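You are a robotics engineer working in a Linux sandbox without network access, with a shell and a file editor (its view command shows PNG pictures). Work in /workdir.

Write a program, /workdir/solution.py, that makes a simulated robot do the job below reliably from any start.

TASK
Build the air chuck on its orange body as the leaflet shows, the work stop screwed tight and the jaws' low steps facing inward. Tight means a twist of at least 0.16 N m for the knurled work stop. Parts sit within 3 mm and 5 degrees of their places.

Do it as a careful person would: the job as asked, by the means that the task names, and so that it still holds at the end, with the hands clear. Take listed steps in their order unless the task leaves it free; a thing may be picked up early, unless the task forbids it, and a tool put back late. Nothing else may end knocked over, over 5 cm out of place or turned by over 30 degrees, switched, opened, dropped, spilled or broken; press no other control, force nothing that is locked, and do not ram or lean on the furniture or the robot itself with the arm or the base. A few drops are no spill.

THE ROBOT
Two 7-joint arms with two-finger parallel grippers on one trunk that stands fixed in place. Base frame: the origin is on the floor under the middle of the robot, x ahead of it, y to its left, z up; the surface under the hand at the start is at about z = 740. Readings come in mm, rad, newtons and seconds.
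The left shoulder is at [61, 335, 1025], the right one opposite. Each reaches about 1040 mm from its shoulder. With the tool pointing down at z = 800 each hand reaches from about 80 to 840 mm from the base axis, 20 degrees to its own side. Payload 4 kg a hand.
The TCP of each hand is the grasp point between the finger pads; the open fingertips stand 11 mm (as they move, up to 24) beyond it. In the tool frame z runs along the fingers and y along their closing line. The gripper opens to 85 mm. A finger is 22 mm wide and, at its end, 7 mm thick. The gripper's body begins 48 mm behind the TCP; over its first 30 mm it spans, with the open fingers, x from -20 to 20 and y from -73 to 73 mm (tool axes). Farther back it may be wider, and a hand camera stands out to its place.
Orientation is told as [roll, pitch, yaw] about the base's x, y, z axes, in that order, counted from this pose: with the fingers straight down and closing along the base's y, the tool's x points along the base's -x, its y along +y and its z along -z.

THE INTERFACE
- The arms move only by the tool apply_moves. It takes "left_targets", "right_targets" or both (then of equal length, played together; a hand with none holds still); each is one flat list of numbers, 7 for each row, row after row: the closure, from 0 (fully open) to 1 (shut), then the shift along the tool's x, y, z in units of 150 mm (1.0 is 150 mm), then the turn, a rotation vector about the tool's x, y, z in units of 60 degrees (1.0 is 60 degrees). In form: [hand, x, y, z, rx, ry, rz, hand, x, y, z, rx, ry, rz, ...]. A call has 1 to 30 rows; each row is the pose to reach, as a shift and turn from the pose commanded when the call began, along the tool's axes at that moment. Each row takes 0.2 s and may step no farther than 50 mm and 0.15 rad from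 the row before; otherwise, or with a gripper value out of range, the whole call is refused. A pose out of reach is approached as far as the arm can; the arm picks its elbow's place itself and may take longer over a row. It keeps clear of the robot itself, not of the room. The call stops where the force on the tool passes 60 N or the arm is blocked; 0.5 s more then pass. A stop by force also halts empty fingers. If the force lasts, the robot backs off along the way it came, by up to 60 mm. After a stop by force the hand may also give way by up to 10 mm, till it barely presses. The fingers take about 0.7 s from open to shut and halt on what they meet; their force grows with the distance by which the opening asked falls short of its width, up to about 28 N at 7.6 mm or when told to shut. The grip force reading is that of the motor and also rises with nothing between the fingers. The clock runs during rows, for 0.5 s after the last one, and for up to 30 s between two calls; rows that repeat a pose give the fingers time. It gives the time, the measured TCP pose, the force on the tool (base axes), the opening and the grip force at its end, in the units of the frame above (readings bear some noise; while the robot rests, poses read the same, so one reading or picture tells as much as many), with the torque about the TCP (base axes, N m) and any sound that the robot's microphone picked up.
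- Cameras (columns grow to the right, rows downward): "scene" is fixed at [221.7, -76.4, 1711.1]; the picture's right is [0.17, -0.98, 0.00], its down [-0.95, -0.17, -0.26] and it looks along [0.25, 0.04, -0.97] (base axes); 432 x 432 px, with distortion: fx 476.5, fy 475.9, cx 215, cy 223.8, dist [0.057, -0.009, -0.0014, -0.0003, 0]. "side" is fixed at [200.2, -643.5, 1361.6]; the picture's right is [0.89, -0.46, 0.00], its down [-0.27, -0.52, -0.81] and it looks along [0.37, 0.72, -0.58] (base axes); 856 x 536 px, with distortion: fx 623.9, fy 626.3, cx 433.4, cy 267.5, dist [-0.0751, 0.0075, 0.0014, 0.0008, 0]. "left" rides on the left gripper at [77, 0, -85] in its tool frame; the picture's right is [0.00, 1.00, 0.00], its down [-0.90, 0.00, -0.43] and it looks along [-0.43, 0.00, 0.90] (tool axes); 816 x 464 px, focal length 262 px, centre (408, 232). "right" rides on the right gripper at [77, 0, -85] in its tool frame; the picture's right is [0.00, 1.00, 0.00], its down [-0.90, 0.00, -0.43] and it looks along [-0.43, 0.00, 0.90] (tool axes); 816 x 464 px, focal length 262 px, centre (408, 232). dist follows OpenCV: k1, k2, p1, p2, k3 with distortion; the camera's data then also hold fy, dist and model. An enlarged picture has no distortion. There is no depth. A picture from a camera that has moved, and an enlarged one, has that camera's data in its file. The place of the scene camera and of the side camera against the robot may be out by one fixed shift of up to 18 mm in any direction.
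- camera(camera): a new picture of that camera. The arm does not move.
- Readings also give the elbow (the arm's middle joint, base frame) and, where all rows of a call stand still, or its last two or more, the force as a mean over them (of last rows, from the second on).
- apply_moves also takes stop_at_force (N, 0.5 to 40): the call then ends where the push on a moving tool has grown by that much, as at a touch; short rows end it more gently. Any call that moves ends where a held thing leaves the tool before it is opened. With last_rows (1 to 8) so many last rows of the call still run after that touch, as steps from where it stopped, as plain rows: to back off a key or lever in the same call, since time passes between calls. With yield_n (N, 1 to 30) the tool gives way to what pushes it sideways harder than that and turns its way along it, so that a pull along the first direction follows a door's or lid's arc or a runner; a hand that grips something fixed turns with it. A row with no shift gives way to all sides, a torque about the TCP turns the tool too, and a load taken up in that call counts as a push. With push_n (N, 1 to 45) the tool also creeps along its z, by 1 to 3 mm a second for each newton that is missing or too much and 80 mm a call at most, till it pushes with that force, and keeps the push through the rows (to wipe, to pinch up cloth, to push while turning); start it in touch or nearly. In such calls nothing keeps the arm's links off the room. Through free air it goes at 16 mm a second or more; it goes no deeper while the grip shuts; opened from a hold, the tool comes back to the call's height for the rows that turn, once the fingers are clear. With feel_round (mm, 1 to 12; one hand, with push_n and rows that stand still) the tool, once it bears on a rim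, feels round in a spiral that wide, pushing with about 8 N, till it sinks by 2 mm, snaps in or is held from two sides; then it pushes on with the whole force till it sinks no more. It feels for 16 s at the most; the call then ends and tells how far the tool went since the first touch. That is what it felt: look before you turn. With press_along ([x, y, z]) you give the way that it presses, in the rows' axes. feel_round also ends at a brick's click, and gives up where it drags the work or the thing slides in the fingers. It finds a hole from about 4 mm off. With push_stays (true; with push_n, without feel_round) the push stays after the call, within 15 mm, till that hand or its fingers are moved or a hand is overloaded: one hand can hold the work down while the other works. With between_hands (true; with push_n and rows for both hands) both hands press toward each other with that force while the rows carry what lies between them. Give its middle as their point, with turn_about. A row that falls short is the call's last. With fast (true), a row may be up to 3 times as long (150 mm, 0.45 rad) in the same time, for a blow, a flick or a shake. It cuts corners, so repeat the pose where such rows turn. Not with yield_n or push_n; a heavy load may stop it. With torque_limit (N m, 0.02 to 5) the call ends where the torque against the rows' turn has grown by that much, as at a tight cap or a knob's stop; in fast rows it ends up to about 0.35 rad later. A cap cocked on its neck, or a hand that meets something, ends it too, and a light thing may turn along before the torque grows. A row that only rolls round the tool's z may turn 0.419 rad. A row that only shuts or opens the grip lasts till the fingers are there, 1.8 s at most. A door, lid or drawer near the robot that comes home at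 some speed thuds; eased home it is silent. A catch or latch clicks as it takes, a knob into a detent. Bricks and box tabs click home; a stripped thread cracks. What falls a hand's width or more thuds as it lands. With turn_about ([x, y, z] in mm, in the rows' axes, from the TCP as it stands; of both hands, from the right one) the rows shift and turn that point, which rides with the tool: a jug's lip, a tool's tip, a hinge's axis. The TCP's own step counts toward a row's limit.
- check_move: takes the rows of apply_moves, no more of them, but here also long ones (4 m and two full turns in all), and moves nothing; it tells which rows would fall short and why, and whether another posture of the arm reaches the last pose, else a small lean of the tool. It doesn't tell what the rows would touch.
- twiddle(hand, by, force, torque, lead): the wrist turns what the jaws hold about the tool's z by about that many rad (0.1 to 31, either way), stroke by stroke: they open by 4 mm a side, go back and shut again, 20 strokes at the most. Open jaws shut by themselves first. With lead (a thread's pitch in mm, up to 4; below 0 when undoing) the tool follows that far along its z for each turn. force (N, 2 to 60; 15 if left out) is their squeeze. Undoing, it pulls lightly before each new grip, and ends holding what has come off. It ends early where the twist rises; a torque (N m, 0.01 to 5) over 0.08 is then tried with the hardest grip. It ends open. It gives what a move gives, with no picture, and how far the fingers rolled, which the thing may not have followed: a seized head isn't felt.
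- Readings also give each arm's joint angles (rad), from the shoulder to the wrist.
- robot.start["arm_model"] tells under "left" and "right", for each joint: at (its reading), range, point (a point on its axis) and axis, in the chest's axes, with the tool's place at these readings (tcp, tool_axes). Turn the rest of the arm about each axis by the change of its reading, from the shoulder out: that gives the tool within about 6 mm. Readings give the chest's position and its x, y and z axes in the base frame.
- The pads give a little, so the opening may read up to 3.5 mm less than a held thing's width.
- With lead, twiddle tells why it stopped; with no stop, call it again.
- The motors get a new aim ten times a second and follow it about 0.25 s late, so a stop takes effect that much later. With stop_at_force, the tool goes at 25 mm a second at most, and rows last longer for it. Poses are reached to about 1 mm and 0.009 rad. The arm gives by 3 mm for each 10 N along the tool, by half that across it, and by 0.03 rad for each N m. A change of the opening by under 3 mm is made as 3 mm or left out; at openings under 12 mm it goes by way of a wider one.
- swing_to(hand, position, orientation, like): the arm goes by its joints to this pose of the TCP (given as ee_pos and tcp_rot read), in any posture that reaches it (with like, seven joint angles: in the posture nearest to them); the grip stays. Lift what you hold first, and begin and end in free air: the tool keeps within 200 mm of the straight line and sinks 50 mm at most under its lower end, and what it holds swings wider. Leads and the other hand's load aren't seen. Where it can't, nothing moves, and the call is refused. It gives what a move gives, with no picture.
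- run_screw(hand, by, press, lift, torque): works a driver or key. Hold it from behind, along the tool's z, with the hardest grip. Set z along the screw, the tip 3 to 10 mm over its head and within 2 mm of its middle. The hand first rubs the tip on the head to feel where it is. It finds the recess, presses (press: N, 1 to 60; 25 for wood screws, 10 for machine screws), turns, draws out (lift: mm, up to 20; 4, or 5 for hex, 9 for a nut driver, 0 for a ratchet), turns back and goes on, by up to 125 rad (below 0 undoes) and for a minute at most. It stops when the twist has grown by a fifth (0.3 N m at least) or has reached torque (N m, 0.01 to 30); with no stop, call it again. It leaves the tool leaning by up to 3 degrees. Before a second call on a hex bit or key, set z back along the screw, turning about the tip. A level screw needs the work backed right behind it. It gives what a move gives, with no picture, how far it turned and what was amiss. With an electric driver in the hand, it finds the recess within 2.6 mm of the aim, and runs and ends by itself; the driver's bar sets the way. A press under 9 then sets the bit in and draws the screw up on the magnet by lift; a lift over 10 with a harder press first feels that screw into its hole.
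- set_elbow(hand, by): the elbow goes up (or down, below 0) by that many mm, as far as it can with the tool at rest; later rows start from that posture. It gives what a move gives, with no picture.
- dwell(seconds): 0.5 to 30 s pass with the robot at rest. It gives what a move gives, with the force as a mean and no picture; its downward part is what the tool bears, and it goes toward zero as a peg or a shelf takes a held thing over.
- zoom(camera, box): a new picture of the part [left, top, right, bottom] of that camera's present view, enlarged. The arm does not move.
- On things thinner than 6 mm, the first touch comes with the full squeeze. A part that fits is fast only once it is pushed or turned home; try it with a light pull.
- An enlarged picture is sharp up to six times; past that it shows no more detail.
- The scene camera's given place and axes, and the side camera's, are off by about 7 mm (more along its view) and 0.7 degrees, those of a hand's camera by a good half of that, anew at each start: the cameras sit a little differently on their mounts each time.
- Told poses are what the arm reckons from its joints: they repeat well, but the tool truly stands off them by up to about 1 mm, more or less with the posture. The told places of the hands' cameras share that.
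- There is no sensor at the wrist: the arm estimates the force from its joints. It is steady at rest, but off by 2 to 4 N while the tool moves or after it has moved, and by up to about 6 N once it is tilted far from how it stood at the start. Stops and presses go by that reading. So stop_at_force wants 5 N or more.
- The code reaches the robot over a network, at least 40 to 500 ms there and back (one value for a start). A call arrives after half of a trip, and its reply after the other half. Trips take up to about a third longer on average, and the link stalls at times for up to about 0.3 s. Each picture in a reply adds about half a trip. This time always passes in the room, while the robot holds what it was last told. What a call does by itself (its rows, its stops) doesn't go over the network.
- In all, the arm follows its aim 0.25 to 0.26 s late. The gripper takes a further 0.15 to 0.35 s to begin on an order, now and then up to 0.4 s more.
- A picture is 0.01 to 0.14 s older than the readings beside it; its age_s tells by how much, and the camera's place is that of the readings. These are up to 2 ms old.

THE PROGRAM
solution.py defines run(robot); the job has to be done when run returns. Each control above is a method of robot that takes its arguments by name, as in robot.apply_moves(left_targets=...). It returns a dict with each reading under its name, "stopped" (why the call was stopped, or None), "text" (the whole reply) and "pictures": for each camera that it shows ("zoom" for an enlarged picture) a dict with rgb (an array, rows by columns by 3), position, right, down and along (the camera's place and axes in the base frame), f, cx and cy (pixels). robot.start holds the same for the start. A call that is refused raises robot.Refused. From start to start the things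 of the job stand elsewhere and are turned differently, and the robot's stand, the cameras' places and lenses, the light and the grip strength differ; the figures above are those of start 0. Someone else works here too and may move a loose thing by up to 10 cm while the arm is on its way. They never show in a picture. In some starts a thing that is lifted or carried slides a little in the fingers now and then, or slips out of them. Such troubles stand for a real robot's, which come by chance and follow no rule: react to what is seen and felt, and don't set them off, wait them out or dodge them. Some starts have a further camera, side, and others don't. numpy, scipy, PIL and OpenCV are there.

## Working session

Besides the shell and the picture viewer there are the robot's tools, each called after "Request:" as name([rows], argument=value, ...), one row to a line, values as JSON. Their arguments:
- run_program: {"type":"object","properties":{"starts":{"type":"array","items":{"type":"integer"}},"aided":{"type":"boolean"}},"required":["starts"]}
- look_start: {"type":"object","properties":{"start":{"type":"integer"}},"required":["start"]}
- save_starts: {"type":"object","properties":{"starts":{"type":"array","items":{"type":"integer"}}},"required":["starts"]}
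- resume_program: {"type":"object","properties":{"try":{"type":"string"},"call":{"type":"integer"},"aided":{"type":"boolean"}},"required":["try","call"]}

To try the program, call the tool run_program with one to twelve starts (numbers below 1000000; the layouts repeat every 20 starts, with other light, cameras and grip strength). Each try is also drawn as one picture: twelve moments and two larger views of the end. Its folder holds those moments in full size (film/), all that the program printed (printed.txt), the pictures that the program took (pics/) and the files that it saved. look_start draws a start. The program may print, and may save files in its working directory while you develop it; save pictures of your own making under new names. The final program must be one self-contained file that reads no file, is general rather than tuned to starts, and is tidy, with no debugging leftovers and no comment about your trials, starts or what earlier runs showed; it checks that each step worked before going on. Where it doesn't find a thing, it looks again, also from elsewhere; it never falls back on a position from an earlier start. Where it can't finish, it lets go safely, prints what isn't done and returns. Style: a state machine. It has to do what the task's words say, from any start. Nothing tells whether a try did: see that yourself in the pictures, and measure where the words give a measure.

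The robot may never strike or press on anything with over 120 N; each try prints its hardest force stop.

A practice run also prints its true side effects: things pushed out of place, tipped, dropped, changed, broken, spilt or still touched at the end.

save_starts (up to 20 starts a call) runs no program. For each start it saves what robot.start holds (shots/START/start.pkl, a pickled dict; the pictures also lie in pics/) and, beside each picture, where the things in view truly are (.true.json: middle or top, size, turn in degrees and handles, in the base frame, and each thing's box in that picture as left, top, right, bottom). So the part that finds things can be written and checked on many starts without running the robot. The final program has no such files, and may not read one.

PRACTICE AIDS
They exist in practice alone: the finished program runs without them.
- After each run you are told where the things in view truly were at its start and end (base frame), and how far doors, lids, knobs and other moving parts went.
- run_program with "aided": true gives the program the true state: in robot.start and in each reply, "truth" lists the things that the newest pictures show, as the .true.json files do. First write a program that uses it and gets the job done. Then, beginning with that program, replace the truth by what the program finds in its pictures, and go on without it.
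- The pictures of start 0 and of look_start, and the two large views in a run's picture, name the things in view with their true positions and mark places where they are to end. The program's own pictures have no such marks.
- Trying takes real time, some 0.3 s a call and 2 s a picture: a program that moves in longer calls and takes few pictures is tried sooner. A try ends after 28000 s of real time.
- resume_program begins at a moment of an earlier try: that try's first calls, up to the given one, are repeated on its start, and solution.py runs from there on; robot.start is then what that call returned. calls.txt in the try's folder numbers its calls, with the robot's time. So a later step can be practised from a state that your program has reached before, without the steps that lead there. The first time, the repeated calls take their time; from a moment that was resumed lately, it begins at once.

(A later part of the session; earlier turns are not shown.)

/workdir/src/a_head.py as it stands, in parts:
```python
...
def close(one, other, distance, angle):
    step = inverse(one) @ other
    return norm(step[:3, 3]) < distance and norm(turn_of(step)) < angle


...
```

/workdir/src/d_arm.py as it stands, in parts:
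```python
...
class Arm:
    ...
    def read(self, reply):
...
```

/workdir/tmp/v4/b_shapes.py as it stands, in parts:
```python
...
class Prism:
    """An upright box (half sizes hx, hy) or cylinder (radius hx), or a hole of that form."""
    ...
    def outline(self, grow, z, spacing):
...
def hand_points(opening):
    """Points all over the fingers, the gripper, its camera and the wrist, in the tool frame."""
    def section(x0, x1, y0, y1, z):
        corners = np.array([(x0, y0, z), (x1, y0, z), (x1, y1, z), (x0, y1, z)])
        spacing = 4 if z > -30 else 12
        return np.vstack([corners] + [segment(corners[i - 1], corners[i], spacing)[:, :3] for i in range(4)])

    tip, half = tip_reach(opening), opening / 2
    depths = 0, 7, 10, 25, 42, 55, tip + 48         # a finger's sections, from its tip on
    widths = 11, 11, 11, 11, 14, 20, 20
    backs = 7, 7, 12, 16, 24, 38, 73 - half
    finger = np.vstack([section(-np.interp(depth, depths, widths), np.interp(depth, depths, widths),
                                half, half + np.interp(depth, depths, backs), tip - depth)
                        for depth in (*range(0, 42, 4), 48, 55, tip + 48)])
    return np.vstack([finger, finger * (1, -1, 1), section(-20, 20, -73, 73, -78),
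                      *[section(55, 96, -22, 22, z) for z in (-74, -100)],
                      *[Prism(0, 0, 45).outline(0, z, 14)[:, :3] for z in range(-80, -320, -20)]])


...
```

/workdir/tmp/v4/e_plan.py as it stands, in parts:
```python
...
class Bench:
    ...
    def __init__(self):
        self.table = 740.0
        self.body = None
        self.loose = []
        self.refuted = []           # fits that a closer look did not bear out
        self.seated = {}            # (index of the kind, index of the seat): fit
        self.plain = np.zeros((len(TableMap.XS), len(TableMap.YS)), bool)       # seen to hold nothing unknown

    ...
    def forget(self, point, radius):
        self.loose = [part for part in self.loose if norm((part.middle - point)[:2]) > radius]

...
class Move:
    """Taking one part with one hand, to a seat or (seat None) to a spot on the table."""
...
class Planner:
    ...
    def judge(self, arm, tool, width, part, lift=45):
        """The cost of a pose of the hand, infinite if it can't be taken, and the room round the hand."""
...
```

```bash
cd /workdir; cat src/f_job.py
```

```text
# --------------------------------------------------------------------------------------- job

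THREAD_PITCH = 1.25
TIGHTENING = (0.3, 0.25, 0.21)      # N m, the lower ones where the fingers slip; the task asks for 0.16
PATIENCE = 30                       # setbacks before the job is given up
RESTING_TILTS = np.radians((0, 90, 104, 154, 180))
ALL_TILTS = np.radians(np.arange(0, 181, 15))
ROLLS = (-0.7, -0.35, 0.35, 0.7, np.pi)
STANDING = (0.005, 0.005, 0.3, 15, 15, 2)       # how far a fit may turn and shift from its guess
LYING = (0.15, 0.15, 0.3, 15, 15, 8)
LOOKOUTS = ((590, 150, 0.4), (420, 170, 0.4), (560, 340, 0.5),      # spread over a hand's reach: x, y to its
            (480, 20, 1.4), (400, 360, 0.1), (620, 230, 2.5))       # own side, and the wrist's twist


class Job:
    """The state machine: each state is a method that returns the next one, or raises a Fault."""

    def __init__(self, robot):
        self.robot = robot
        self.arms = [Arm(robot, "left"), Arm(robot, "right")]
        self.bench = Bench()
        self.body_seen_by = {}
        self.move = None
        self.setbacks = 0
        self.stalls, self.tight = 0, False          # of the work stop

    def run(self):
        state = self.calibrate
        while state:
            if self.setbacks > PATIENCE:
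                state = self.give_up
            try:
                state = state()
            except (Fault, self.robot.Refused) as fault:
                print(f"Setback in {state.__name__}: {fault}")
                self.setbacks += 1
                state = self.recover

    # getting about

    def rest_of(self, arm):
        return np.array([400, arm.side * 400, self.bench.table + 290])

    def make_way_for(self, arm):
        """Takes the other hand up and aside."""
        other = self.arms[arm is self.arms[0]]
        if norm(other.position - self.rest_of(other)) > 60:
            other.rise_to(self.bench.table + 180)
            other.go(other.wound(self.rest_of(other), np.clip(other.twist(other.tool), 0.5, 3.5)), 45)

    def ease(self, arm):
        """Points a hand down.  A flipped arm then rises as far as it can, and swings to its usual posture."""
        arm.straighten()
        if arm.flipped:
            self.make_way_for(arm)
            with suppress(Fault):
                arm.rise_to(self.bench.table + 290)
            if arm.position[2] > self.bench.table + 150:
                arm.swing(arm.wound(self.rest_of(arm), 0.5))

    def travel(self, arm, target, load=None):
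        """Up, across and down, no higher than it takes to clear what stands on the table."""
        self.make_way_for(arm)
        points = hand_points(round(max(arm.asked, arm.opening)))
        if load:
            points = np.vstack([points, apply(inverse(arm.tool), load.points)])
        way = [arm.commanded, *arm.path(target)]
        levels = np.array([tool[2, 3] + max(0, (self.bench.skyline(hand) + 12 - hand[:, 2]).max())
                           for tool, hand in ((tool, apply(tool, points)) for tool in way)])
        apart = abs(np.arange(len(way)) - np.arange(len(way))[:, None])
        levels = (levels - 28 * np.maximum(apart - 1, 0)).max(1)
        arm.rise_to(levels[0])
        arm.follow([arm.leaning(raised(tool, level - tool[2, 3])) for tool, level in zip(way[1:], levels[1:])])
        if levels[-1] > target[2, 3] + 1:
            arm.go(target, 10, stop_at_force=10)

    def overlook(self, arm, x, y, twist=0.5):
        """Takes a hand high above a spot, or as near to that as it reaches."""
        away = (x, y) - arm.shoulder[:2]
        x, y = arm.shoulder[:2] + unit(away) * min(norm(away), 690)
        self.travel(arm, arm.leaning(arm.wound((x, y, self.bench.table + 310), twist)))

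    def vantages(self):
        """Yields hands that overlook the table, each time from another place."""
        for arm in sorted(self.arms, key=lambda arm: abs(arm.position[1])):
            if arm.position[2] > self.bench.table + 250:
                yield arm
        for x, y, twist in LOOKOUTS:
            for arm in self.arms[::-1]:
                self.overlook(arm, x, arm.side * y, twist + 0.3 * (self.setbacks % 3))
                yield arm

    # finding parts

    def polish(self, view, fit):
        """Tries a fit rolled, turned over, nearer and farther, for as long as that suits the picture clearly better."""
        for _ in range(4):
            guesses = [turned(fit.pose, angle * axis, fit.middle) for axis in fit.pose[:3, :3].T for angle in ROLLS]
            guesses += [shifted(fit.pose, depth * unit(fit.middle - view.eye)) for depth in (-6, 0, 6, 12)]
            rivals = view.search(fit.shape, guesses, 8, LYING, keep=len(guesses))
            rival = next((rival for rival in rivals if self.bench.bears(rival) and view.credible(rival)), fit)
            if view.evidence(rival) < view.evidence(fit) + 12:
                break
            fit = rival
        return fit

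    def identify(self, arm, spot, standing, fallen):
        """Yields the part at a spot, if it is one of the shapes that may stand there, or may lie there anyhow."""
        def fits(shapes, tilts, step, spread):
            for shape in shapes:
                guesses = [shape.resting(attitude, spot) for attitude in shape.attitudes(tilts, step)]
                likely = view.likeliest(shape, guesses, 0.9 * size, min(3 + len(guesses) // 25, 30))
                settled = [bench.settled(fit, view.eye) for fit in likely]
                refined = view.search(shape, settled, 4, spread, keep=len(settled))
                yield from (fit for fit in refined if bench.bears(fit) and view.credible(fit))

        bench, size = self.bench, max(shape.radius for shape in standing + fallen)
        view = arm.zoom(spot + (0, 0, 15), size + 24, bench.chuck())
        found = [*fits(standing, [0], QUARTER, STANDING), *fits(fallen, RESTING_TILTS, QUARTER, LYING)]
        if bench.props(spot, size) and not any(fit.score > SURE for fit in found):
            found += fits(fallen, ALL_TILTS[:4] if COVER in fallen else ALL_TILTS, 0.3, LYING)
        found.sort(key=view.evidence, reverse=True)
        found += [self.polish(view, fit) for fit in found[:4] if fit.shape in fallen and 0.38 < fit.score < 0.85]
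        if found and bench.plausible(best := max(found, key=view.evidence)):
            yield best

    def see_in_seat(self, arm, shape, seat):
        """Yields the part that is seen in a seat, or some way above it."""
        view = arm.zoom(apply(seat, shape.middle), shape.radius + 8, self.bench.chuck())
        starts = (raised(seat, height) for height in (0, 2.5, 5, 7.5))
        fit = view.confirm(shape, starts, (0.05, 0.05, 0.05, 2, 2, 2))
        if fit.score > SEEN and view.credible(fit):
            yield fit

    def search_table(self, arm):
        """Yields the parts that show as blots on the bare table, for as long as any is missing."""
        bench, chart = self.bench, TableMap(arm.look(), self.bench.table, 15)
        bare = chart.bare(bench.body.middle)
        ground = chart.bare(bench.body.middle, 90) if self.setbacks else bare       # a part may roll far
        blots = chart.blots(chart.plain(ground, bench.things()))
        for spot, radius in sorted(blots, key=lambda blot: norm(blot[0] - bench.body.middle)):
            foot = chart.view.on_level(chart.view.project(spot), bench.table)
            if bench.missing() and not chart.view.hidden(foot[None], bench.loose, 4)[0]:
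                shapes = [COVER] if radius > 30 else [PISTON, MASTER_JAW, WORK_STOP, TOP_JAW]
                fallen = [shape for shape in shapes if self.setbacks and shape in bench.missing()]
                yield from self.identify(arm, np.r_[spot[:2], bench.table], shapes, fallen)
        bench.plain |= chart.plain(bare, bench.things())

    def search_chuck(self, arm):
        """Yields a missing part that has come to lie in a free seat, on the chuck or against it."""
        bench, kind = self.bench, self.bench.kind
        top, rise = bench.body.pose[:3, 3] + (0, 0, 48), np.array([0, 0, 15])
        if arm not in self.body_seen_by or kind.shape not in bench.missing() or norm((arm.position - top)[:2]) > 220:
            return
        for seat in bench.free_seats(bench.step):
            seen = self.see_in_seat(arm, kind.shape, self.body_seen_by[arm] @ kind.seats[seat])
            yield from filter(bench.plausible, seen)
        for spot in arm.zoom(top, 115, bench.things()).strange_spots(top + rise, 100, kind.shape.radius, bench.loose):
            if kind.shape in bench.missing():
                yield from self.identify(arm, spot - rise, [], [kind.shape])

    # states: getting ready

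    def calibrate(self):
        for arm in self.arms:
            if arm.mount is arm.told_mount:
                if self.setbacks:
                    self.overlook(arm, 380 + 50 * (self.setbacks % 4), arm.side * 200)
                arm.calibrate()
        return self.find_body

    def find_body(self):
        bench = self.bench
        for arm in self.vantages():
            for spot in TableMap(arm.look(), bench.table, 40).orange_spots():
                view = arm.zoom(spot, BODY.radius + 45)
                guesses = [upright(*spot[:2], bench.table, turn) for turn in BODY.turns(0.2)]
                fit = view.search(BODY, guesses, 45, (*STANDING[:5], 10))[0]
                if fit.score > 0.7:
                    bench.body, bench.table = fit, fit.pose[2, 3]
                    return self.survey
        raise Fault("the orange body is not to be seen")

    def survey(self):
        """Looks about till every part that is still needed has been seen.  A doubtful sight of a
        fallen part has to wait till other places have been tried."""
        bench, doubtful = self.bench, []
        for count, arm in enumerate(self.vantages()):
            for part in chain(self.search_table(arm), self.search_chuck(arm)):
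                if part.score > SURE or bench.standing(part):
                    bench.note(part)
                else:
                    doubtful.append(part)
            for part in sorted(doubtful, key=lambda part: -part.score):
                if count >= 3 and part.shape in bench.missing() and not bench.taken(part):
                    bench.note(part)
            if not bench.missing():
                break
        if not any(part.shape is bench.kind.shape for part in bench.loose):
            self.setbacks += PATIENCE // 3
            raise Fault(f"no {bench.kind.shape.name} is to be seen")
        return self.choose

    def level(self):
        """Looks at the body from two sides: the lean that turns with the hand is the camera's."""
        bench, sights = self.bench, []
        arm = next(arm for arm in self.arms if arm not in self.body_seen_by)
        for twist in (0.5, 0.5 + np.pi):
            self.travel(arm, arm.leaning(arm.wound(bench.body.middle + (0, 0, 115), twist) @ pose((-20, 0, 0))))
            view = arm.zoom(bench.body.middle, 80)
            fit = view.search(BODY, [bench.body.pose], 10, (0.03, 0.03, 0.05, 8, 8, 8))[0]
            if fit.score < 0.45:
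                raise Fault(f"the {arm.name} camera does not show the body clearly")
            sights.append((arm.tool.copy(), inverse(view.camera) @ fit.pose, lean_of(fit.pose)))
        (first, _, lean), (_, _, opposite) = sights
        arm.mount = turned(arm.mount, (opposite - lean) / 2 @ first[:3, :3], finger_pads(OPEN).middle)
        self.body_seen_by[arm] = between(*(tool @ arm.mount @ seen for tool, seen, _ in sights), 0.5)
        bench.body, bench.table = Fit(BODY, self.body_seen_by[arm]), self.body_seen_by[arm][2, 3]
        return self.choose

    def choose(self):
        """Decides which part to take next, with which hand, and where to."""
        bench = self.bench
        for arm in self.arms:
            if arm.flipped:
                self.ease(arm)
        if len(self.body_seen_by) < len(self.arms):
            return self.level
        if bench.step is None:
            return self.inspect
        parts = [part for part in bench.loose if part.shape is bench.kind.shape]
        if not parts:
            return self.survey
        moves = Planner(bench, self.arms).moves(list(filter(bench.on_chuck, parts)) or parts)
        self.move = next(filter(self.possible, moves), None)
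        if not self.move:
            bench.loose = [part for part in bench.loose if part.shape is not bench.kind.shape]
            self.setbacks += PATIENCE // 4
            raise Fault(f"no {bench.kind.shape.name} can be taken where it lies")
        self.setbacks += self.move.seat is None
        return self.pick

    def possible(self, move):
        """Slanted poses can run a joint to its end, so the robot is asked about them."""
        grasp, place = move.grasp, move.goal @ move.grip
        if max(slant_of(grasp), slant_of(place)) < 0.1:
            return True
        self.make_way_for(move.arm)
        return move.arm.can_pass(backed(grasp, 50), grasp, raised(grasp, 60),
                                 raised(place, 60), place, backed(place, 50))

    # states: handling a part

    def clear_of(self, part, tool):
        """The tool drawn back along its fingers till their tips are above the part."""
        top = max(part.points[:, 2].max(), self.bench.table + 40)
        return backed(tool, min((top + 14 - tool[2, 3]) / -tool[2, 2] + tip_reach(0), 65))

    def pick(self):
        """Looks at the part from close above, and takes it."""
        move, bench, arm, shape = self.move, self.bench, self.move.arm, self.move.part.shape
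        arm.asked = move.width + 2 * move.margin
        above = pointing_down(*move.grasp[:3, 3], yaw_of(move.grasp @ DOWN))
        self.travel(arm, arm.leaning(self.clear_of(move.part, above)))
        bench.forget(move.part.middle, 1)
        view = arm.zoom(move.part.middle, shape.radius + 8, bench.chuck())
        spread = STANDING if bench.standing(move.part) else LYING
        in_place = view.refine(shape, move.part.pose, spread, slack=2.5)
        fit = max(*view.search(shape, [move.part.pose], 12, spread), in_place, key=view.evidence)
        if self.setbacks:
            fit = self.polish(view, fit)
        if not (bench.plausible(fit) and view.credible(fit)):
            bench.refuted.append(move.part)
            raise Fault(f"the {shape.name} is no longer where it was")
        fit.pose = shape.aligned(fit.pose, move.part.pose)
        if not close(fit.pose, move.part.pose, 20, 0.2):
            bench.loose.append(fit)
            self.move = None
            raise Fault(f"the {shape.name} lies otherwise than it seemed")
        move.part = fit
        self.travel(arm, self.clear_of(move.part, move.grasp))
        arm.go(move.grasp, 5, stop_at_force=8)
        arm.set_fingers(SHUT)
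        self.check_hold()
        if move.seat is not None and in_seat(move.part, move.goal, bench.kind):
            move.goal = shape.aligned(move.goal, move.part.pose)
            return self.screw if shape is WORK_STOP else self.insert
        return self.carry

    def check_hold(self):
        if not self.move.holds():
            raise Fault(f"the fingers do not hold the {self.move.part.shape.name}")

    def carry(self):
        move = self.move
        height = 25 if move.seat is None else self.bench.kind.hover
        self.travel(move.arm, move.above_goal(height), move.held)
        self.check_hold()
        return self.set_down if move.seat is None else self.aim

    def measure_hold(self):
        """Finds how the part sits between the pads, where it may have slid or swung."""
        move, arm, shape = self.move, self.move.arm, self.move.part.shape
        view = arm.zoom(move.held.middle, shape.radius + 8)
        pads = arm.tool @ pose((0, 0, tip_reach(move.width) - 6))
        starts = (pads @ pose((0, 0, slide), (0, swing, 0)) @ inverse(pads) @ move.held.pose
                  for swing, slide in product((0, -0.2, 0.2), (0, 3, 6)))
        fit = view.confirm(shape, starts, (0.01, 0.1, 0.02, 3, 0.5, 3), pads)
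        if fit.score > SEEN:
            move.grip = inverse(fit.pose) @ arm.tool
        return fit.score > SEEN

    def set_down(self):
        """Puts the part on the table.  One that is not sure to stay as it was put is looked for anew."""
        move, arm = self.move, self.move.arm
        steady = move.exact and self.measure_hold()
        arm.send(arm.path(move.above_goal(12), move.above_goal(-1.5), step=3), stop_at_force=6)
        self.check_hold()
        self.let_go()
        self.move = None
        if steady:
            self.bench.loose.append(Fit(move.part.shape, move.goal))
            return self.choose
        self.overlook(arm, *arm.position[:2])
        return self.survey

    def aim(self):
        """Measures the part in the fingers and the chuck below it with the same camera, and lines them up."""
        move, bench, arm, kind = self.move, self.bench, self.move.arm, self.bench.kind
        if not self.measure_hold():
            raise Fault(f"the {kind.shape.name} is not to be seen in the fingers")
        view = arm.zoom(bench.body.middle, 75, [move.held, *bench.seated.values()])
        body = view.refine(BODY, self.body_seen_by[arm], (0.002, 0.002, 0.002, 0.7, 0.7, 0.4), slack=2)
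        move.goal = kind.shape.aligned(body.pose @ kind.seats[move.seat], move.held.pose)
        if bench.room(apply(move.above_goal(0), hand_points(round(move.width)))) < 0:
            raise Fault(f"the {kind.shape.name} sits askew in the fingers")
        arm.go(move.above_goal(move.gap() - 2))
        arm.go(move.above_goal(kind.lead + 3), 5, stop_at_force=8)
        return self.insert

    def insert(self):
        """Lowers the part into its seat, or the work stop onto its stud.  A chamfer may halt the first push."""
        move, arm, kind = self.move, self.move.arm, self.bench.kind
        depth = kind.lead if kind.shape is WORK_STOP else 0
        target = move.above_goal(depth - 2)
        for force in (10, 16):
            way = arm.path(target, step=2.5)
            arm.send(way + 2 * way[-1:], stop_at_force=force)
            self.check_hold()
            if move.gap() < depth + 2:
                return self.screw if kind.shape is WORK_STOP else self.release
            target = raised(arm.commanded, depth - 2 - move.gap())
        raise Fault(f"the {kind.shape.name} does not go in")

    def screw(self):
        """Turns the work stop down as far as one call goes."""
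        move, arm = self.move, self.move.arm
        move.part, self.tight = move.held, False
        if self.stalls >= 2 and move.gap() > 1.5:
            return self.unscrew
        arm.twiddle(25.0, torque=TIGHTENING[min(self.stalls, 2)], lead=THREAD_PITCH)
        self.tight = "torque asked for" in (arm.stopped or "")
        return self.release

    def unscrew(self):
        """Turns back a work stop that will not run, to start it afresh once it has come off."""
        move, arm = self.move, self.move.arm
        arm.twiddle(-25.0, lead=-THREAD_PITCH)
        if arm.opening > move.width + 2.5:          # the fingers end open while it is on its thread
            return self.release
        self.stalls = 0
        arm.set_fingers(SHUT)
        return self.carry

    def let_go(self):
        move, arm = self.move, self.move.arm
        arm.set_fingers(max(arm.opening, move.width + 6))
        arm.go(self.clear_of(Fit(move.part.shape, move.goal), arm.commanded), 10, stop_at_force=15)

    def release(self):
        self.let_go()
        return self.check

    def check(self):
        """Looks whether the part is home.  If it is not, it counts as loose where it stands."""
        move, bench, shape = self.move, self.bench, self.move.part.shape
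        fit = next(self.see_in_seat(move.arm, shape, move.goal), None)
        if not fit:
            raise Fault(f"the {shape.name} is not to be seen in its place")
        if close(shape.aligned(fit.pose, move.goal), move.goal, 1.8, 0.06) and (self.tight or shape is not WORK_STOP):
            bench.seated[bench.step, move.seat] = Fit(shape, move.goal)
        else:
            stalled = shape is not WORK_STOP or fit.pose[2, 3] > move.part.pose[2, 3] - 0.8
            self.stalls += stalled and shape is WORK_STOP
            self.setbacks += stalled
            bench.loose.append(fit)
        self.move = None
        return self.choose

    # states: trouble, and the end

    def recover(self):
        """Tries again with a part that is still held; else looks afresh at what lies round the hand."""
        move, bench = self.move, self.bench
        for arm in self.arms:
            if arm.at_limit:
                self.ease(arm)
        if not bench.body:
            return self.calibrate
        if not move:
            return self.choose
        if move.holds():
            move.tries += 1
            if move.tries >= 3:
                ways = Planner(bench, self.arms).set_downs(replace(move, part=move.held, tries=0), move.attitude(0))
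                self.move = ways[self.setbacks % len(ways[:4])] if ways else move
            return self.carry
        self.move, arm = None, move.arm
        bench.forget(arm.position, 110)
        arm.set_fingers(max(arm.opening, move.width) + 6)
        arm.send(arm.path(backed(arm.commanded, 15), step=5), stop_at_force=15)
        self.overlook(arm, *arm.position[:2])
        return self.survey

    def inspect(self):
        """A last look at the parts on top of the finished chuck."""
        bench = self.bench
        arm = min(self.arms, key=lambda arm: norm(arm.position - bench.body.middle))
        twist = np.clip(arm.twist(arm.tool), 0.5, 5.5)
        self.travel(arm, arm.leaning(arm.wound(bench.body.middle + (0, 0, 190), twist)))
        for key, part in list(bench.seated.items()):
            if part.shape in (WORK_STOP, TOP_JAW):
                del bench.seated[key]
                fit = next(self.see_in_seat(arm, part.shape, part.pose), None)
                if not fit or not close(part.shape.aligned(fit.pose, part.pose), part.pose, 3, 0.08):
                    raise Fault(f"the {part.shape.name} has left its place")
                bench.seated[key] = part
        return self.finish

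    def finish(self):
        for arm in self.arms:
            self.make_way_for(arm)
        print("The chuck is built: all parts are in their places and the work stop is tight.")

    def give_up(self):
        """Sets down what is held, takes the hands away and tells what is left to do."""
        for arm in self.arms:
            try:
                if arm.asked == SHUT and arm.opening > 2:
                    drop = self.bench.table + 15 - arm.position[2]
                    arm.send(arm.path(raised(arm.commanded, drop), step=10)[:30], stop_at_force=8)
                arm.set_fingers(arm.opening + 8)
                arm.rise_to(self.bench.table + 200)
            except (Fault, self.robot.Refused) as fault:
                print(f"The {arm.name} hand could not be taken away: {fault}")
        left = [f"{len(self.bench.free_seats(step))} x {kind.shape.name}"
                for step, kind in enumerate(KINDS) if self.bench.free_seats(step)]
        print("Not done. Still to be put in or made fast:", ", ".join(left) or "nothing, but the last look failed")


def run(robot):
    Job(robot).run()
```

View /workdir/runs/030_start113/see_side.png

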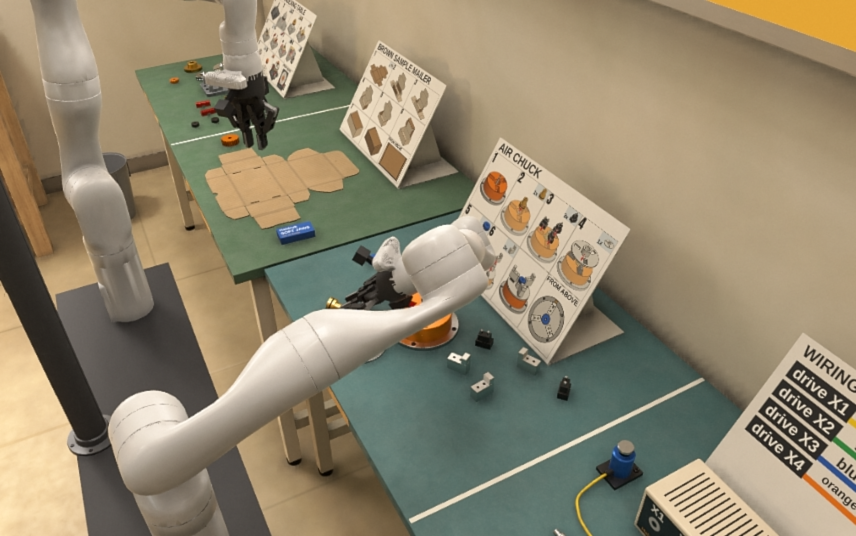

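View /workdir/runs/030_start113/see_scene.png

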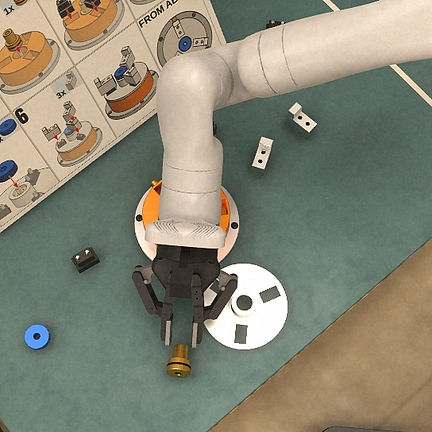

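View /workdir/runs/030_start113/see_left.png

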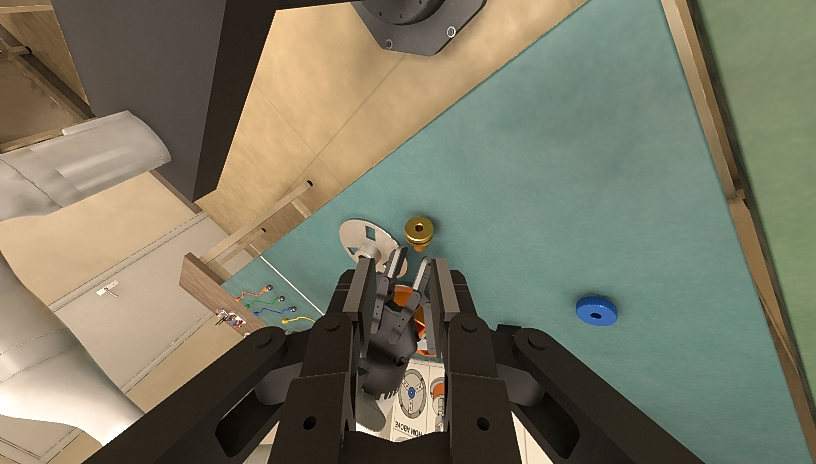

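```bash
cd /workdir; cat src/d_arm.py; cat runs/030_start113/printed.txt | tail -30; cat runs/030_start113/solution.py
```

```text
# -------------------------------------------------------------------------------------- arms

class Fault(Exception):
    """A step did not work."""


DOWN = np.diag([-1.0, 1, -1, 1])        # turns an upright pose into a tool that points down
OPEN, SHUT = 85.0, 0.0


def pointing_down(x, y, z, yaw=0.0):
    return upright(x, y, z, yaw) @ DOWN


def slant_of(tool):
    return tilt_of(tool @ DOWN)


def backed(tool, by):
    return tool @ pose((0, 0, -by))


def told_pose(picture):
    result = pose(picture["position"])
    result[:3, :3] = Rotation.from_matrix(np.c_[picture["right"], picture["down"], picture["along"]]).as_matrix()
    return result


class Arm:
    """One arm with its gripper and its camera."""
    WRIST = (0, 0, -310)                # the wrist's middle in the tool frame
    NEAREST, FARTHEST = 265, 716        # its distance from the shoulder
    POSTURE = (-0.2, 0.2, 0.0, 1.6, 0.0, 1.35, 2.2)     # joint angles with the elbow up and the wrist bent forward

    def __init__(self, robot, name):
        self.robot, self.name, start = robot, name, robot.start
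        self.side = 1 if name == "left" else -1
        self.shoulder = np.add(start["chest position"], start["arm_model"][name]["point"][1])
        self.asked = OPEN
        self.read(start)
        self.lens = start["pictures"][name]
        self.told_mount = inverse(self.tool) @ told_pose(self.lens)
        self.mount = self.told_mount

    def read(self, reply):
        self.stopped, self.opening = reply["stopped"], reply[self.name + "_grip_width"]
        self.tool = pose(reply[self.name + "_ee_pos"])
        self.tool[:3, :3] = Rotation.from_euler("xyz", reply[self.name + "_tcp_rot"]).as_matrix() @ DOWN[:3, :3]
        self.commanded, self.at_limit = self.tool.copy(), "out of reach" in reply["text"]
        swivel, *_, bend, roll = reply[self.name + "_joint angles"]
        averted = abs(swivel + self.side * self.bearing(self.tool)) > QUARTER
        self.flipped = averted or bend < 0      # a shoulder or wrist that faces backward soon meets its stops
        rough = self.bearing(self.tool) + self.side * (2.65 - roll) / 0.87
        self.yaw = rough + wrap(yaw_of(self.tool @ DOWN) - rough)       # counts the wrist's full turns

    @property
    def position(self):
        return self.tool[:3, 3]

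    # reach

    def bearing(self, tool):
        x, y, _ = apply(tool, self.WRIST) - self.shoulder
        return np.arctan2(y, x)

    def stretch(self, tool):
        return norm(apply(tool, self.WRIST) - self.shoulder)

    def twist(self, tool):
        """How far the wrist is wound from where the camera faces the shoulder: 0 to a full turn."""
        return (self.side * (yaw_of(tool @ DOWN) - self.bearing(tool)) + 0.1) % TAU - 0.1

    def wound(self, point, twist):
        """The tool pointing down at a point with that twist of the wrist."""
        return pointing_down(*point, self.bearing(pointing_down(*point)) + self.side * twist)

    def reaches(self, tool):
        return self.NEAREST <= self.stretch(tool) <= self.FARTHEST

    def strain(self, tool):
        """What speaks against a pose: full stretch, a slant (most of all in the arm's plane), the wrist's stops."""
        slant, twist = slant_of(tool), self.twist(tool)
        along = (spin(-self.bearing(tool)) @ tool)[0, 2]
        return (max(0, self.stretch(tool) - 680) / 20 + 4 * slant + 6 * along ** 2
                + 8 * max(0, 0.25 + slant - twist, twist - 5.9 + slant))

    def leaning(self, tool):
        """The pose, leaned about the TCP as far as it takes to bring the wrist within reach, up to a limit."""
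        axis = unit(np.cross(tool[:3, 3] - self.shoulder, (0, 0, 1)))
        way = 1 if self.stretch(tool) > self.FARTHEST else -1
        for angle in np.arange(0, 0.5, 0.005):
            leaned = turned(tool, way * angle * axis, tool[:3, 3])
            if self.reaches(leaned):
                break
        return leaned

    # motion

    def path(self, *targets, step=35.0, turn=0.12):
        """Poses along straight lines through the targets, turning the way that the wrist can go."""
        def coordinates(tool, yaw):
            return np.r_[tool[:3, 3], lean_of(tool @ DOWN), yaw + wrap(yaw_of(tool @ DOWN) - yaw)]

        way = [coordinates(self.commanded, self.yaw)]
        for target in targets:
            end = coordinates(target, way[-1][6])
            twist = self.side * (end[6] - self.bearing(target))
            if not -0.25 < twist < TAU - 0.05 and abs(end[6] - way[-1][6]) > 0.05:
                end[6] += self.side * (self.twist(target) - twist)
            change = end - way[-1]
            count = int(np.ceil(max(norm(change[:3]) / step, norm(change[3:]) / turn, 1)))
            way += list(np.linspace(way[-1], end, count + 1)[1:])
        return [pose(at[:3], at[3:6]) @ pointing_down(0, 0, 0, at[6]) for at in way[1:]]

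    def rows(self, poses):
        steps = [inverse(self.commanded) @ target for target in poses]
        rows = [(1 - self.asked / OPEN, *step[:3, 3] / 150, *turn_of(step) / (np.pi / 3)) for step in steps]
        return {self.name + "_targets": np.ravel(rows).tolist()}

    def can_pass(self, *targets):
        """Asks the robot whether its joints allow a way through the targets."""
        try:
            reply = self.robot.check_move(**self.rows(self.path(*targets, step=400, turn=0.8)))
        except self.robot.Refused:
            return False
        return "fall short" not in reply["text"]

    def send(self, poses, **options):
        """Moves through the poses in one call.  True if nothing stopped the arm on its way."""
        self.read(self.robot.apply_moves(**self.rows(poses), **options))
        arrived = not self.stopped and not self.at_limit and close(self.tool, poses[-1], 8, 0.05)
        if arrived:
            self.commanded = between(poses[-1], self.tool, 0.25)
        return arrived

    def follow(self, poses, **options):
        for first in range(0, len(poses), 20):
            stage = poses[first:first + 20]
            if not self.send(stage + 2 * stage[-1:], **options):
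                raise Fault(f"the {self.name} arm stopped short: {self.stopped or 'out of reach'}")

    def go(self, target, step=35.0, **options):
        self.follow(self.path(target, step=step), **options)

    def rise_to(self, z):
        if self.position[2] < z - 2:
            way = self.path(raised(self.commanded, z - self.commanded[2, 3]), step=20)
            self.follow([self.leaning(tool) for tool in way])

    def straighten(self):
        """Eases the wrist: the tool rises a little while it turns to point down."""
        target = self.leaning(pointing_down(*self.position + (0, 0, 30), self.yaw))
        self.send(self.path(target, step=5), stop_at_force=15)

    def swing(self, target):
        """Goes by the joints to a pose, in the usual posture.  Where there is no way, the arm stays as it is."""
        angles = Rotation.from_matrix((target @ DOWN)[:3, :3]).as_euler("xyz")
        with suppress(self.robot.Refused):
            self.read(self.robot.swing_to(hand=self.name, position=target[:3, 3].tolist(),
                                          orientation=angles.tolist(), like=list(self.POSTURE)))

    def set_fingers(self, opening):
        self.asked = float(np.clip(opening, SHUT, OPEN))
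        self.send([self.commanded])

    def twiddle(self, by, **options):
        self.read(self.robot.twiddle(hand=self.name, by=by, force=20, **options))
        self.asked = self.opening

    # sight

    def view(self, picture, known=()):
        self.tool[:3, :3] = told_pose(picture)[:3, :3] @ self.told_mount[:3, :3].T
        return View(picture, self.tool @ self.mount, [Fit(gripper(self.opening), self.tool.copy())], known)

    def look(self):
        return self.view(self.robot.camera(camera=self.name)["pictures"][self.name])

    def zoom(self, point, radius, known=()):
        """An enlarged view of what lies within that radius of a point."""
        whole = View(self.lens, self.tool @ self.mount)
        half = whole.size / 2 * np.clip(2 * radius * whole.scale(point) / whole.size[1], 1 / 6, 1)
        middle = np.clip(whole.project(point), half, whole.size - half)
        box = [int(round(edge)) for edge in (*(middle - half), *(middle + half))]
        return self.view(self.robot.zoom(camera=self.name, box=box)["pictures"]["zoom"], known)

    def calibrate(self):
        """Finds where the camera truly sits from the look of the open fingers."""
        pads = finger_pads(self.opening - 0.2)
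        view = self.zoom(apply(self.tool, pads.middle), 42)
        view.screens = []
        sight = unit(apply(self.tool, pads.middle) - view.eye)
        guesses = [shifted(self.tool, depth * sight) for depth in np.arange(-16, 17, 4)]
        fit = view.search(pads, guesses, 14, (0.005, 0.005, 0.005, 10, 10, 10), keep=4)[0]
        if fit.score < 0.6:
            raise Fault(f"the {self.name} camera does not show the fingers clearly")
        self.mount = shifted(self.mount, pads.middle - apply(inverse(self.tool) @ fit.pose, pads.middle))
left_tcp_rot: [-0.002, -0.002, 0.689]
left_ft_force: [0.5, -0.3, 0.3]
left_moment: [0.06, 0.05, 0.07]
left_grip_width: 26.0
left_grip_force: 0.2
left_joint angles: [-0.195, 0.119, 0.014, 1.787, -0.003, 1.236, 2.663]
left_elbow: [108.1, 345.2, 1443.2]
right_ee_pos: [473.0, 79.4, 776.4]
right_tcp_rot: [0.011, 0.906, -0.779]
right_ft_force: [-0.8, 0.1, -2.5]
right_moment: [0.33, -0.13, -0.19]
right_grip_width: 25.5
right_grip_force: 0.0
right_joint angles: [0.068, 1.361, -0.803, 1.063, -0.063, 1.192, 1.948]
right_elbow: [469.7, -308.9, 1117.0]
right joints allow a turn about the tool's z of: [5.585, -1.571]
chest position: [-0.0, -0.0, 1025.0]
chest axes: [[1.0, 0.0, 0.0], [0.0, 1.0, 0.0], [0.0, 0.0, 1.0]]
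stopped in row 12 (right hand): the force on the tool changed by as much as was asked; the commanded pose now lies on the row's line, as far along as the tool got
 0.1, -2.6]
right_moment: [0.34, -0.08, -0.09]
right_grip_width: 25.5
right_grip_force: 0.0
right_joint angles: [0.066, 1.361, -0.805, 1.065, -0.063, 1.192, 1.95]
right_elbow: [469.7, -309.9, 1117.1]
chest position: [-0.0, -0.0, 1025.0]
chest axes: [[1.0, 0.0, 0.0], [0.0, 1.0, 0.0], [0.0, 0.0, 1.0]]
[473.1, 78.3, 776.0] [-0.2, -1.0, -1.3] [0.21, -0.18, -0.15] None
[472.7, 78.6, 775.6] [0.2, -1.6, 0.3] [0.07, -0.36, -0.14] None
[472.5, 79.3, 775.2] [0.4, -1.8, 1.4] [0.0, -0.44, -0.16] None
import numpy as np
from PIL import Image
def run(robot):
    r = robot.start
    print(r['text'])
    for cam, box in (('scene', [110, 100, 330, 320]), ('side', None), ('right', None)):
        try:
            p = robot.zoom(camera=cam, box=box)['pictures']['zoom'] if box else robot.camera(camera=cam)['pictures'][cam]
            Image.fromarray(p['rgb']).save('see_%s.png' % cam)
        except robot.Refused as e: print(e)
    # left hand looks from the side
    print(robot.swing_to(hand='left', position=[400, 230, 900], orientation=[-0.5, -0.3, -0.6], like=[0.2, 0.3, 0, 1.6, 0, 1.3, 2.6])['text'][-300:])
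    Image.fromarray(robot.camera(camera='left')['pictures']['left']['rgb']).save('see_left.png')
    for k in range(3):
        r = robot.apply_moves(right_targets=[0.7, 0, 0, 1.5 / 150, 0, 0, 0] * 4)
        print(r['right_ee_pos'], r['right_ft_force'], r['right_moment'], r['stopped'])
```

```bash
cd /workdir; cp -r src tmp/v5; python3 - <<'E'
import re
def sub(f,a,b):
    s=open(f).read(); assert s.count(a)==1,(f,a); open(f,'w').write(s.replace(a,b))
sub('src/b_shapes.py',"*[Prism(0, 0, 45).outline(0, z, 14)[:, :3] for z in range(-80, -320, -20)]])",
"*[Prism(0, 0, 45 if z > -100 else 60).outline(0, z, 12)[:, :3] for z in range(-80, -320, -12)]])")
sub('src/e_plan.py',"""        self.seated = {}  ""","""        self.failed = []            # (arm, grasp) of the moves that came to nothing
        self.seated = {}  """)
sub('src/e_plan.py',"""        for arm in self.arms:
            cost, room = self.judge(arm, part.pose @ grip, width, part)
            if cost < np.inf:
                yield Move(arm, part, grip, width, float(np.clip(room / 2, 2, 6)), cost)
""","""        \"\"\"Yields the hands that can take that grip.  One that has failed at it twice is left out.\"\"\"
        grasp = part.pose @ grip
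        for arm in self.arms:
            cost, room = self.judge(arm, grasp, width, part)
            failures = sum(hand is arm and close(tried, grasp, 15, 0.4) for hand, tried in self.bench.failed)
            if cost < np.inf and failures < 2:
                yield Move(arm, part, grip, width, float(np.clip(room / 2, 2, 6)), cost + 10 * failures)
""")
sub('src/f_job.py',"""        bench.forget(arm.position, 110)
""","""        bench.failed.append((arm, move.grasp))
        bench.forget(arm.position, 110)
""")
E
python3 dev/s.py 029_start189 | tail -40; python3 dev/s.py 029_start109 | grep -n -B6 -A10 "does not go in"
```

```text
029_start189 OK cpu 395 gaps -0.9..0.5 miss 0.9 ['pick#23 master jaw 0.56', 'pick#31 master jaw 0.30', 'pick#45 work stop 0.68', 'pick#45 work stop 0.68', 'inspect#59 work stop 0.69', 'inspect#62 top jaw 0.68']
    tw ['fingers rolled: 14.486', 'strokes: 6']
    tw ['fingers rolled: 14.486', 'strokes: 6']
    tw ['fingers rolled: 4.992', 'strokes: 4', 'stopped: the twist at the wrist rose to the torque asked for']
  !! Setback in inspect: the top jaw has left its place [right top jaw 1]
1-029_start109 OK cpu 122 gaps -0.9..3.3 miss 0.6 ['pick#58 work stop 0.20']
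2-    pick right piston 0 cost 4.8 margin 6.0 w 20 slants 1 0
3:  !! Setback in insert: the master jaw does not go in [right master jaw 2]
4-    right master jaw 2 hold True shift [-0.18 0.02 3.86] turn [-0.11 -0.41 0. ]
5-    pick right master jaw 1 cost 5.9 margin 6.0 w 14 slants 1 0
6-  !! Setback in carry: the right arm stopped short: stopped in row 6 (right hand): the held thing left the tool; the commanded pose is now the measured  [right cover 0]
7-    pick left cover 0 cost 7.1 margin 6.0 w 34 slants 27 0
8-    left cover 0 hold True shift [ 0.11 -0.07 4.18] turn [ 0.26 -0.05 -0.03]
9-    tw ['fingers rolled: 13.439', 'strokes: 5']
10-    tw ['fingers rolled: 13.439', 'strokes: 5']
11-    tw ['fingers rolled: 6.528', 'strokes: 4', 'stopped: the twist at the wrist rose to the torque asked for']
12-    pick right top jaw 1 cost 2.9 margin 6.0 w 18 slants 1 0
13-    right top jaw 1 hold True shift [ 0.98 -0.06 5.89] turn [ 0.09 1.75 -0.1 ]
```

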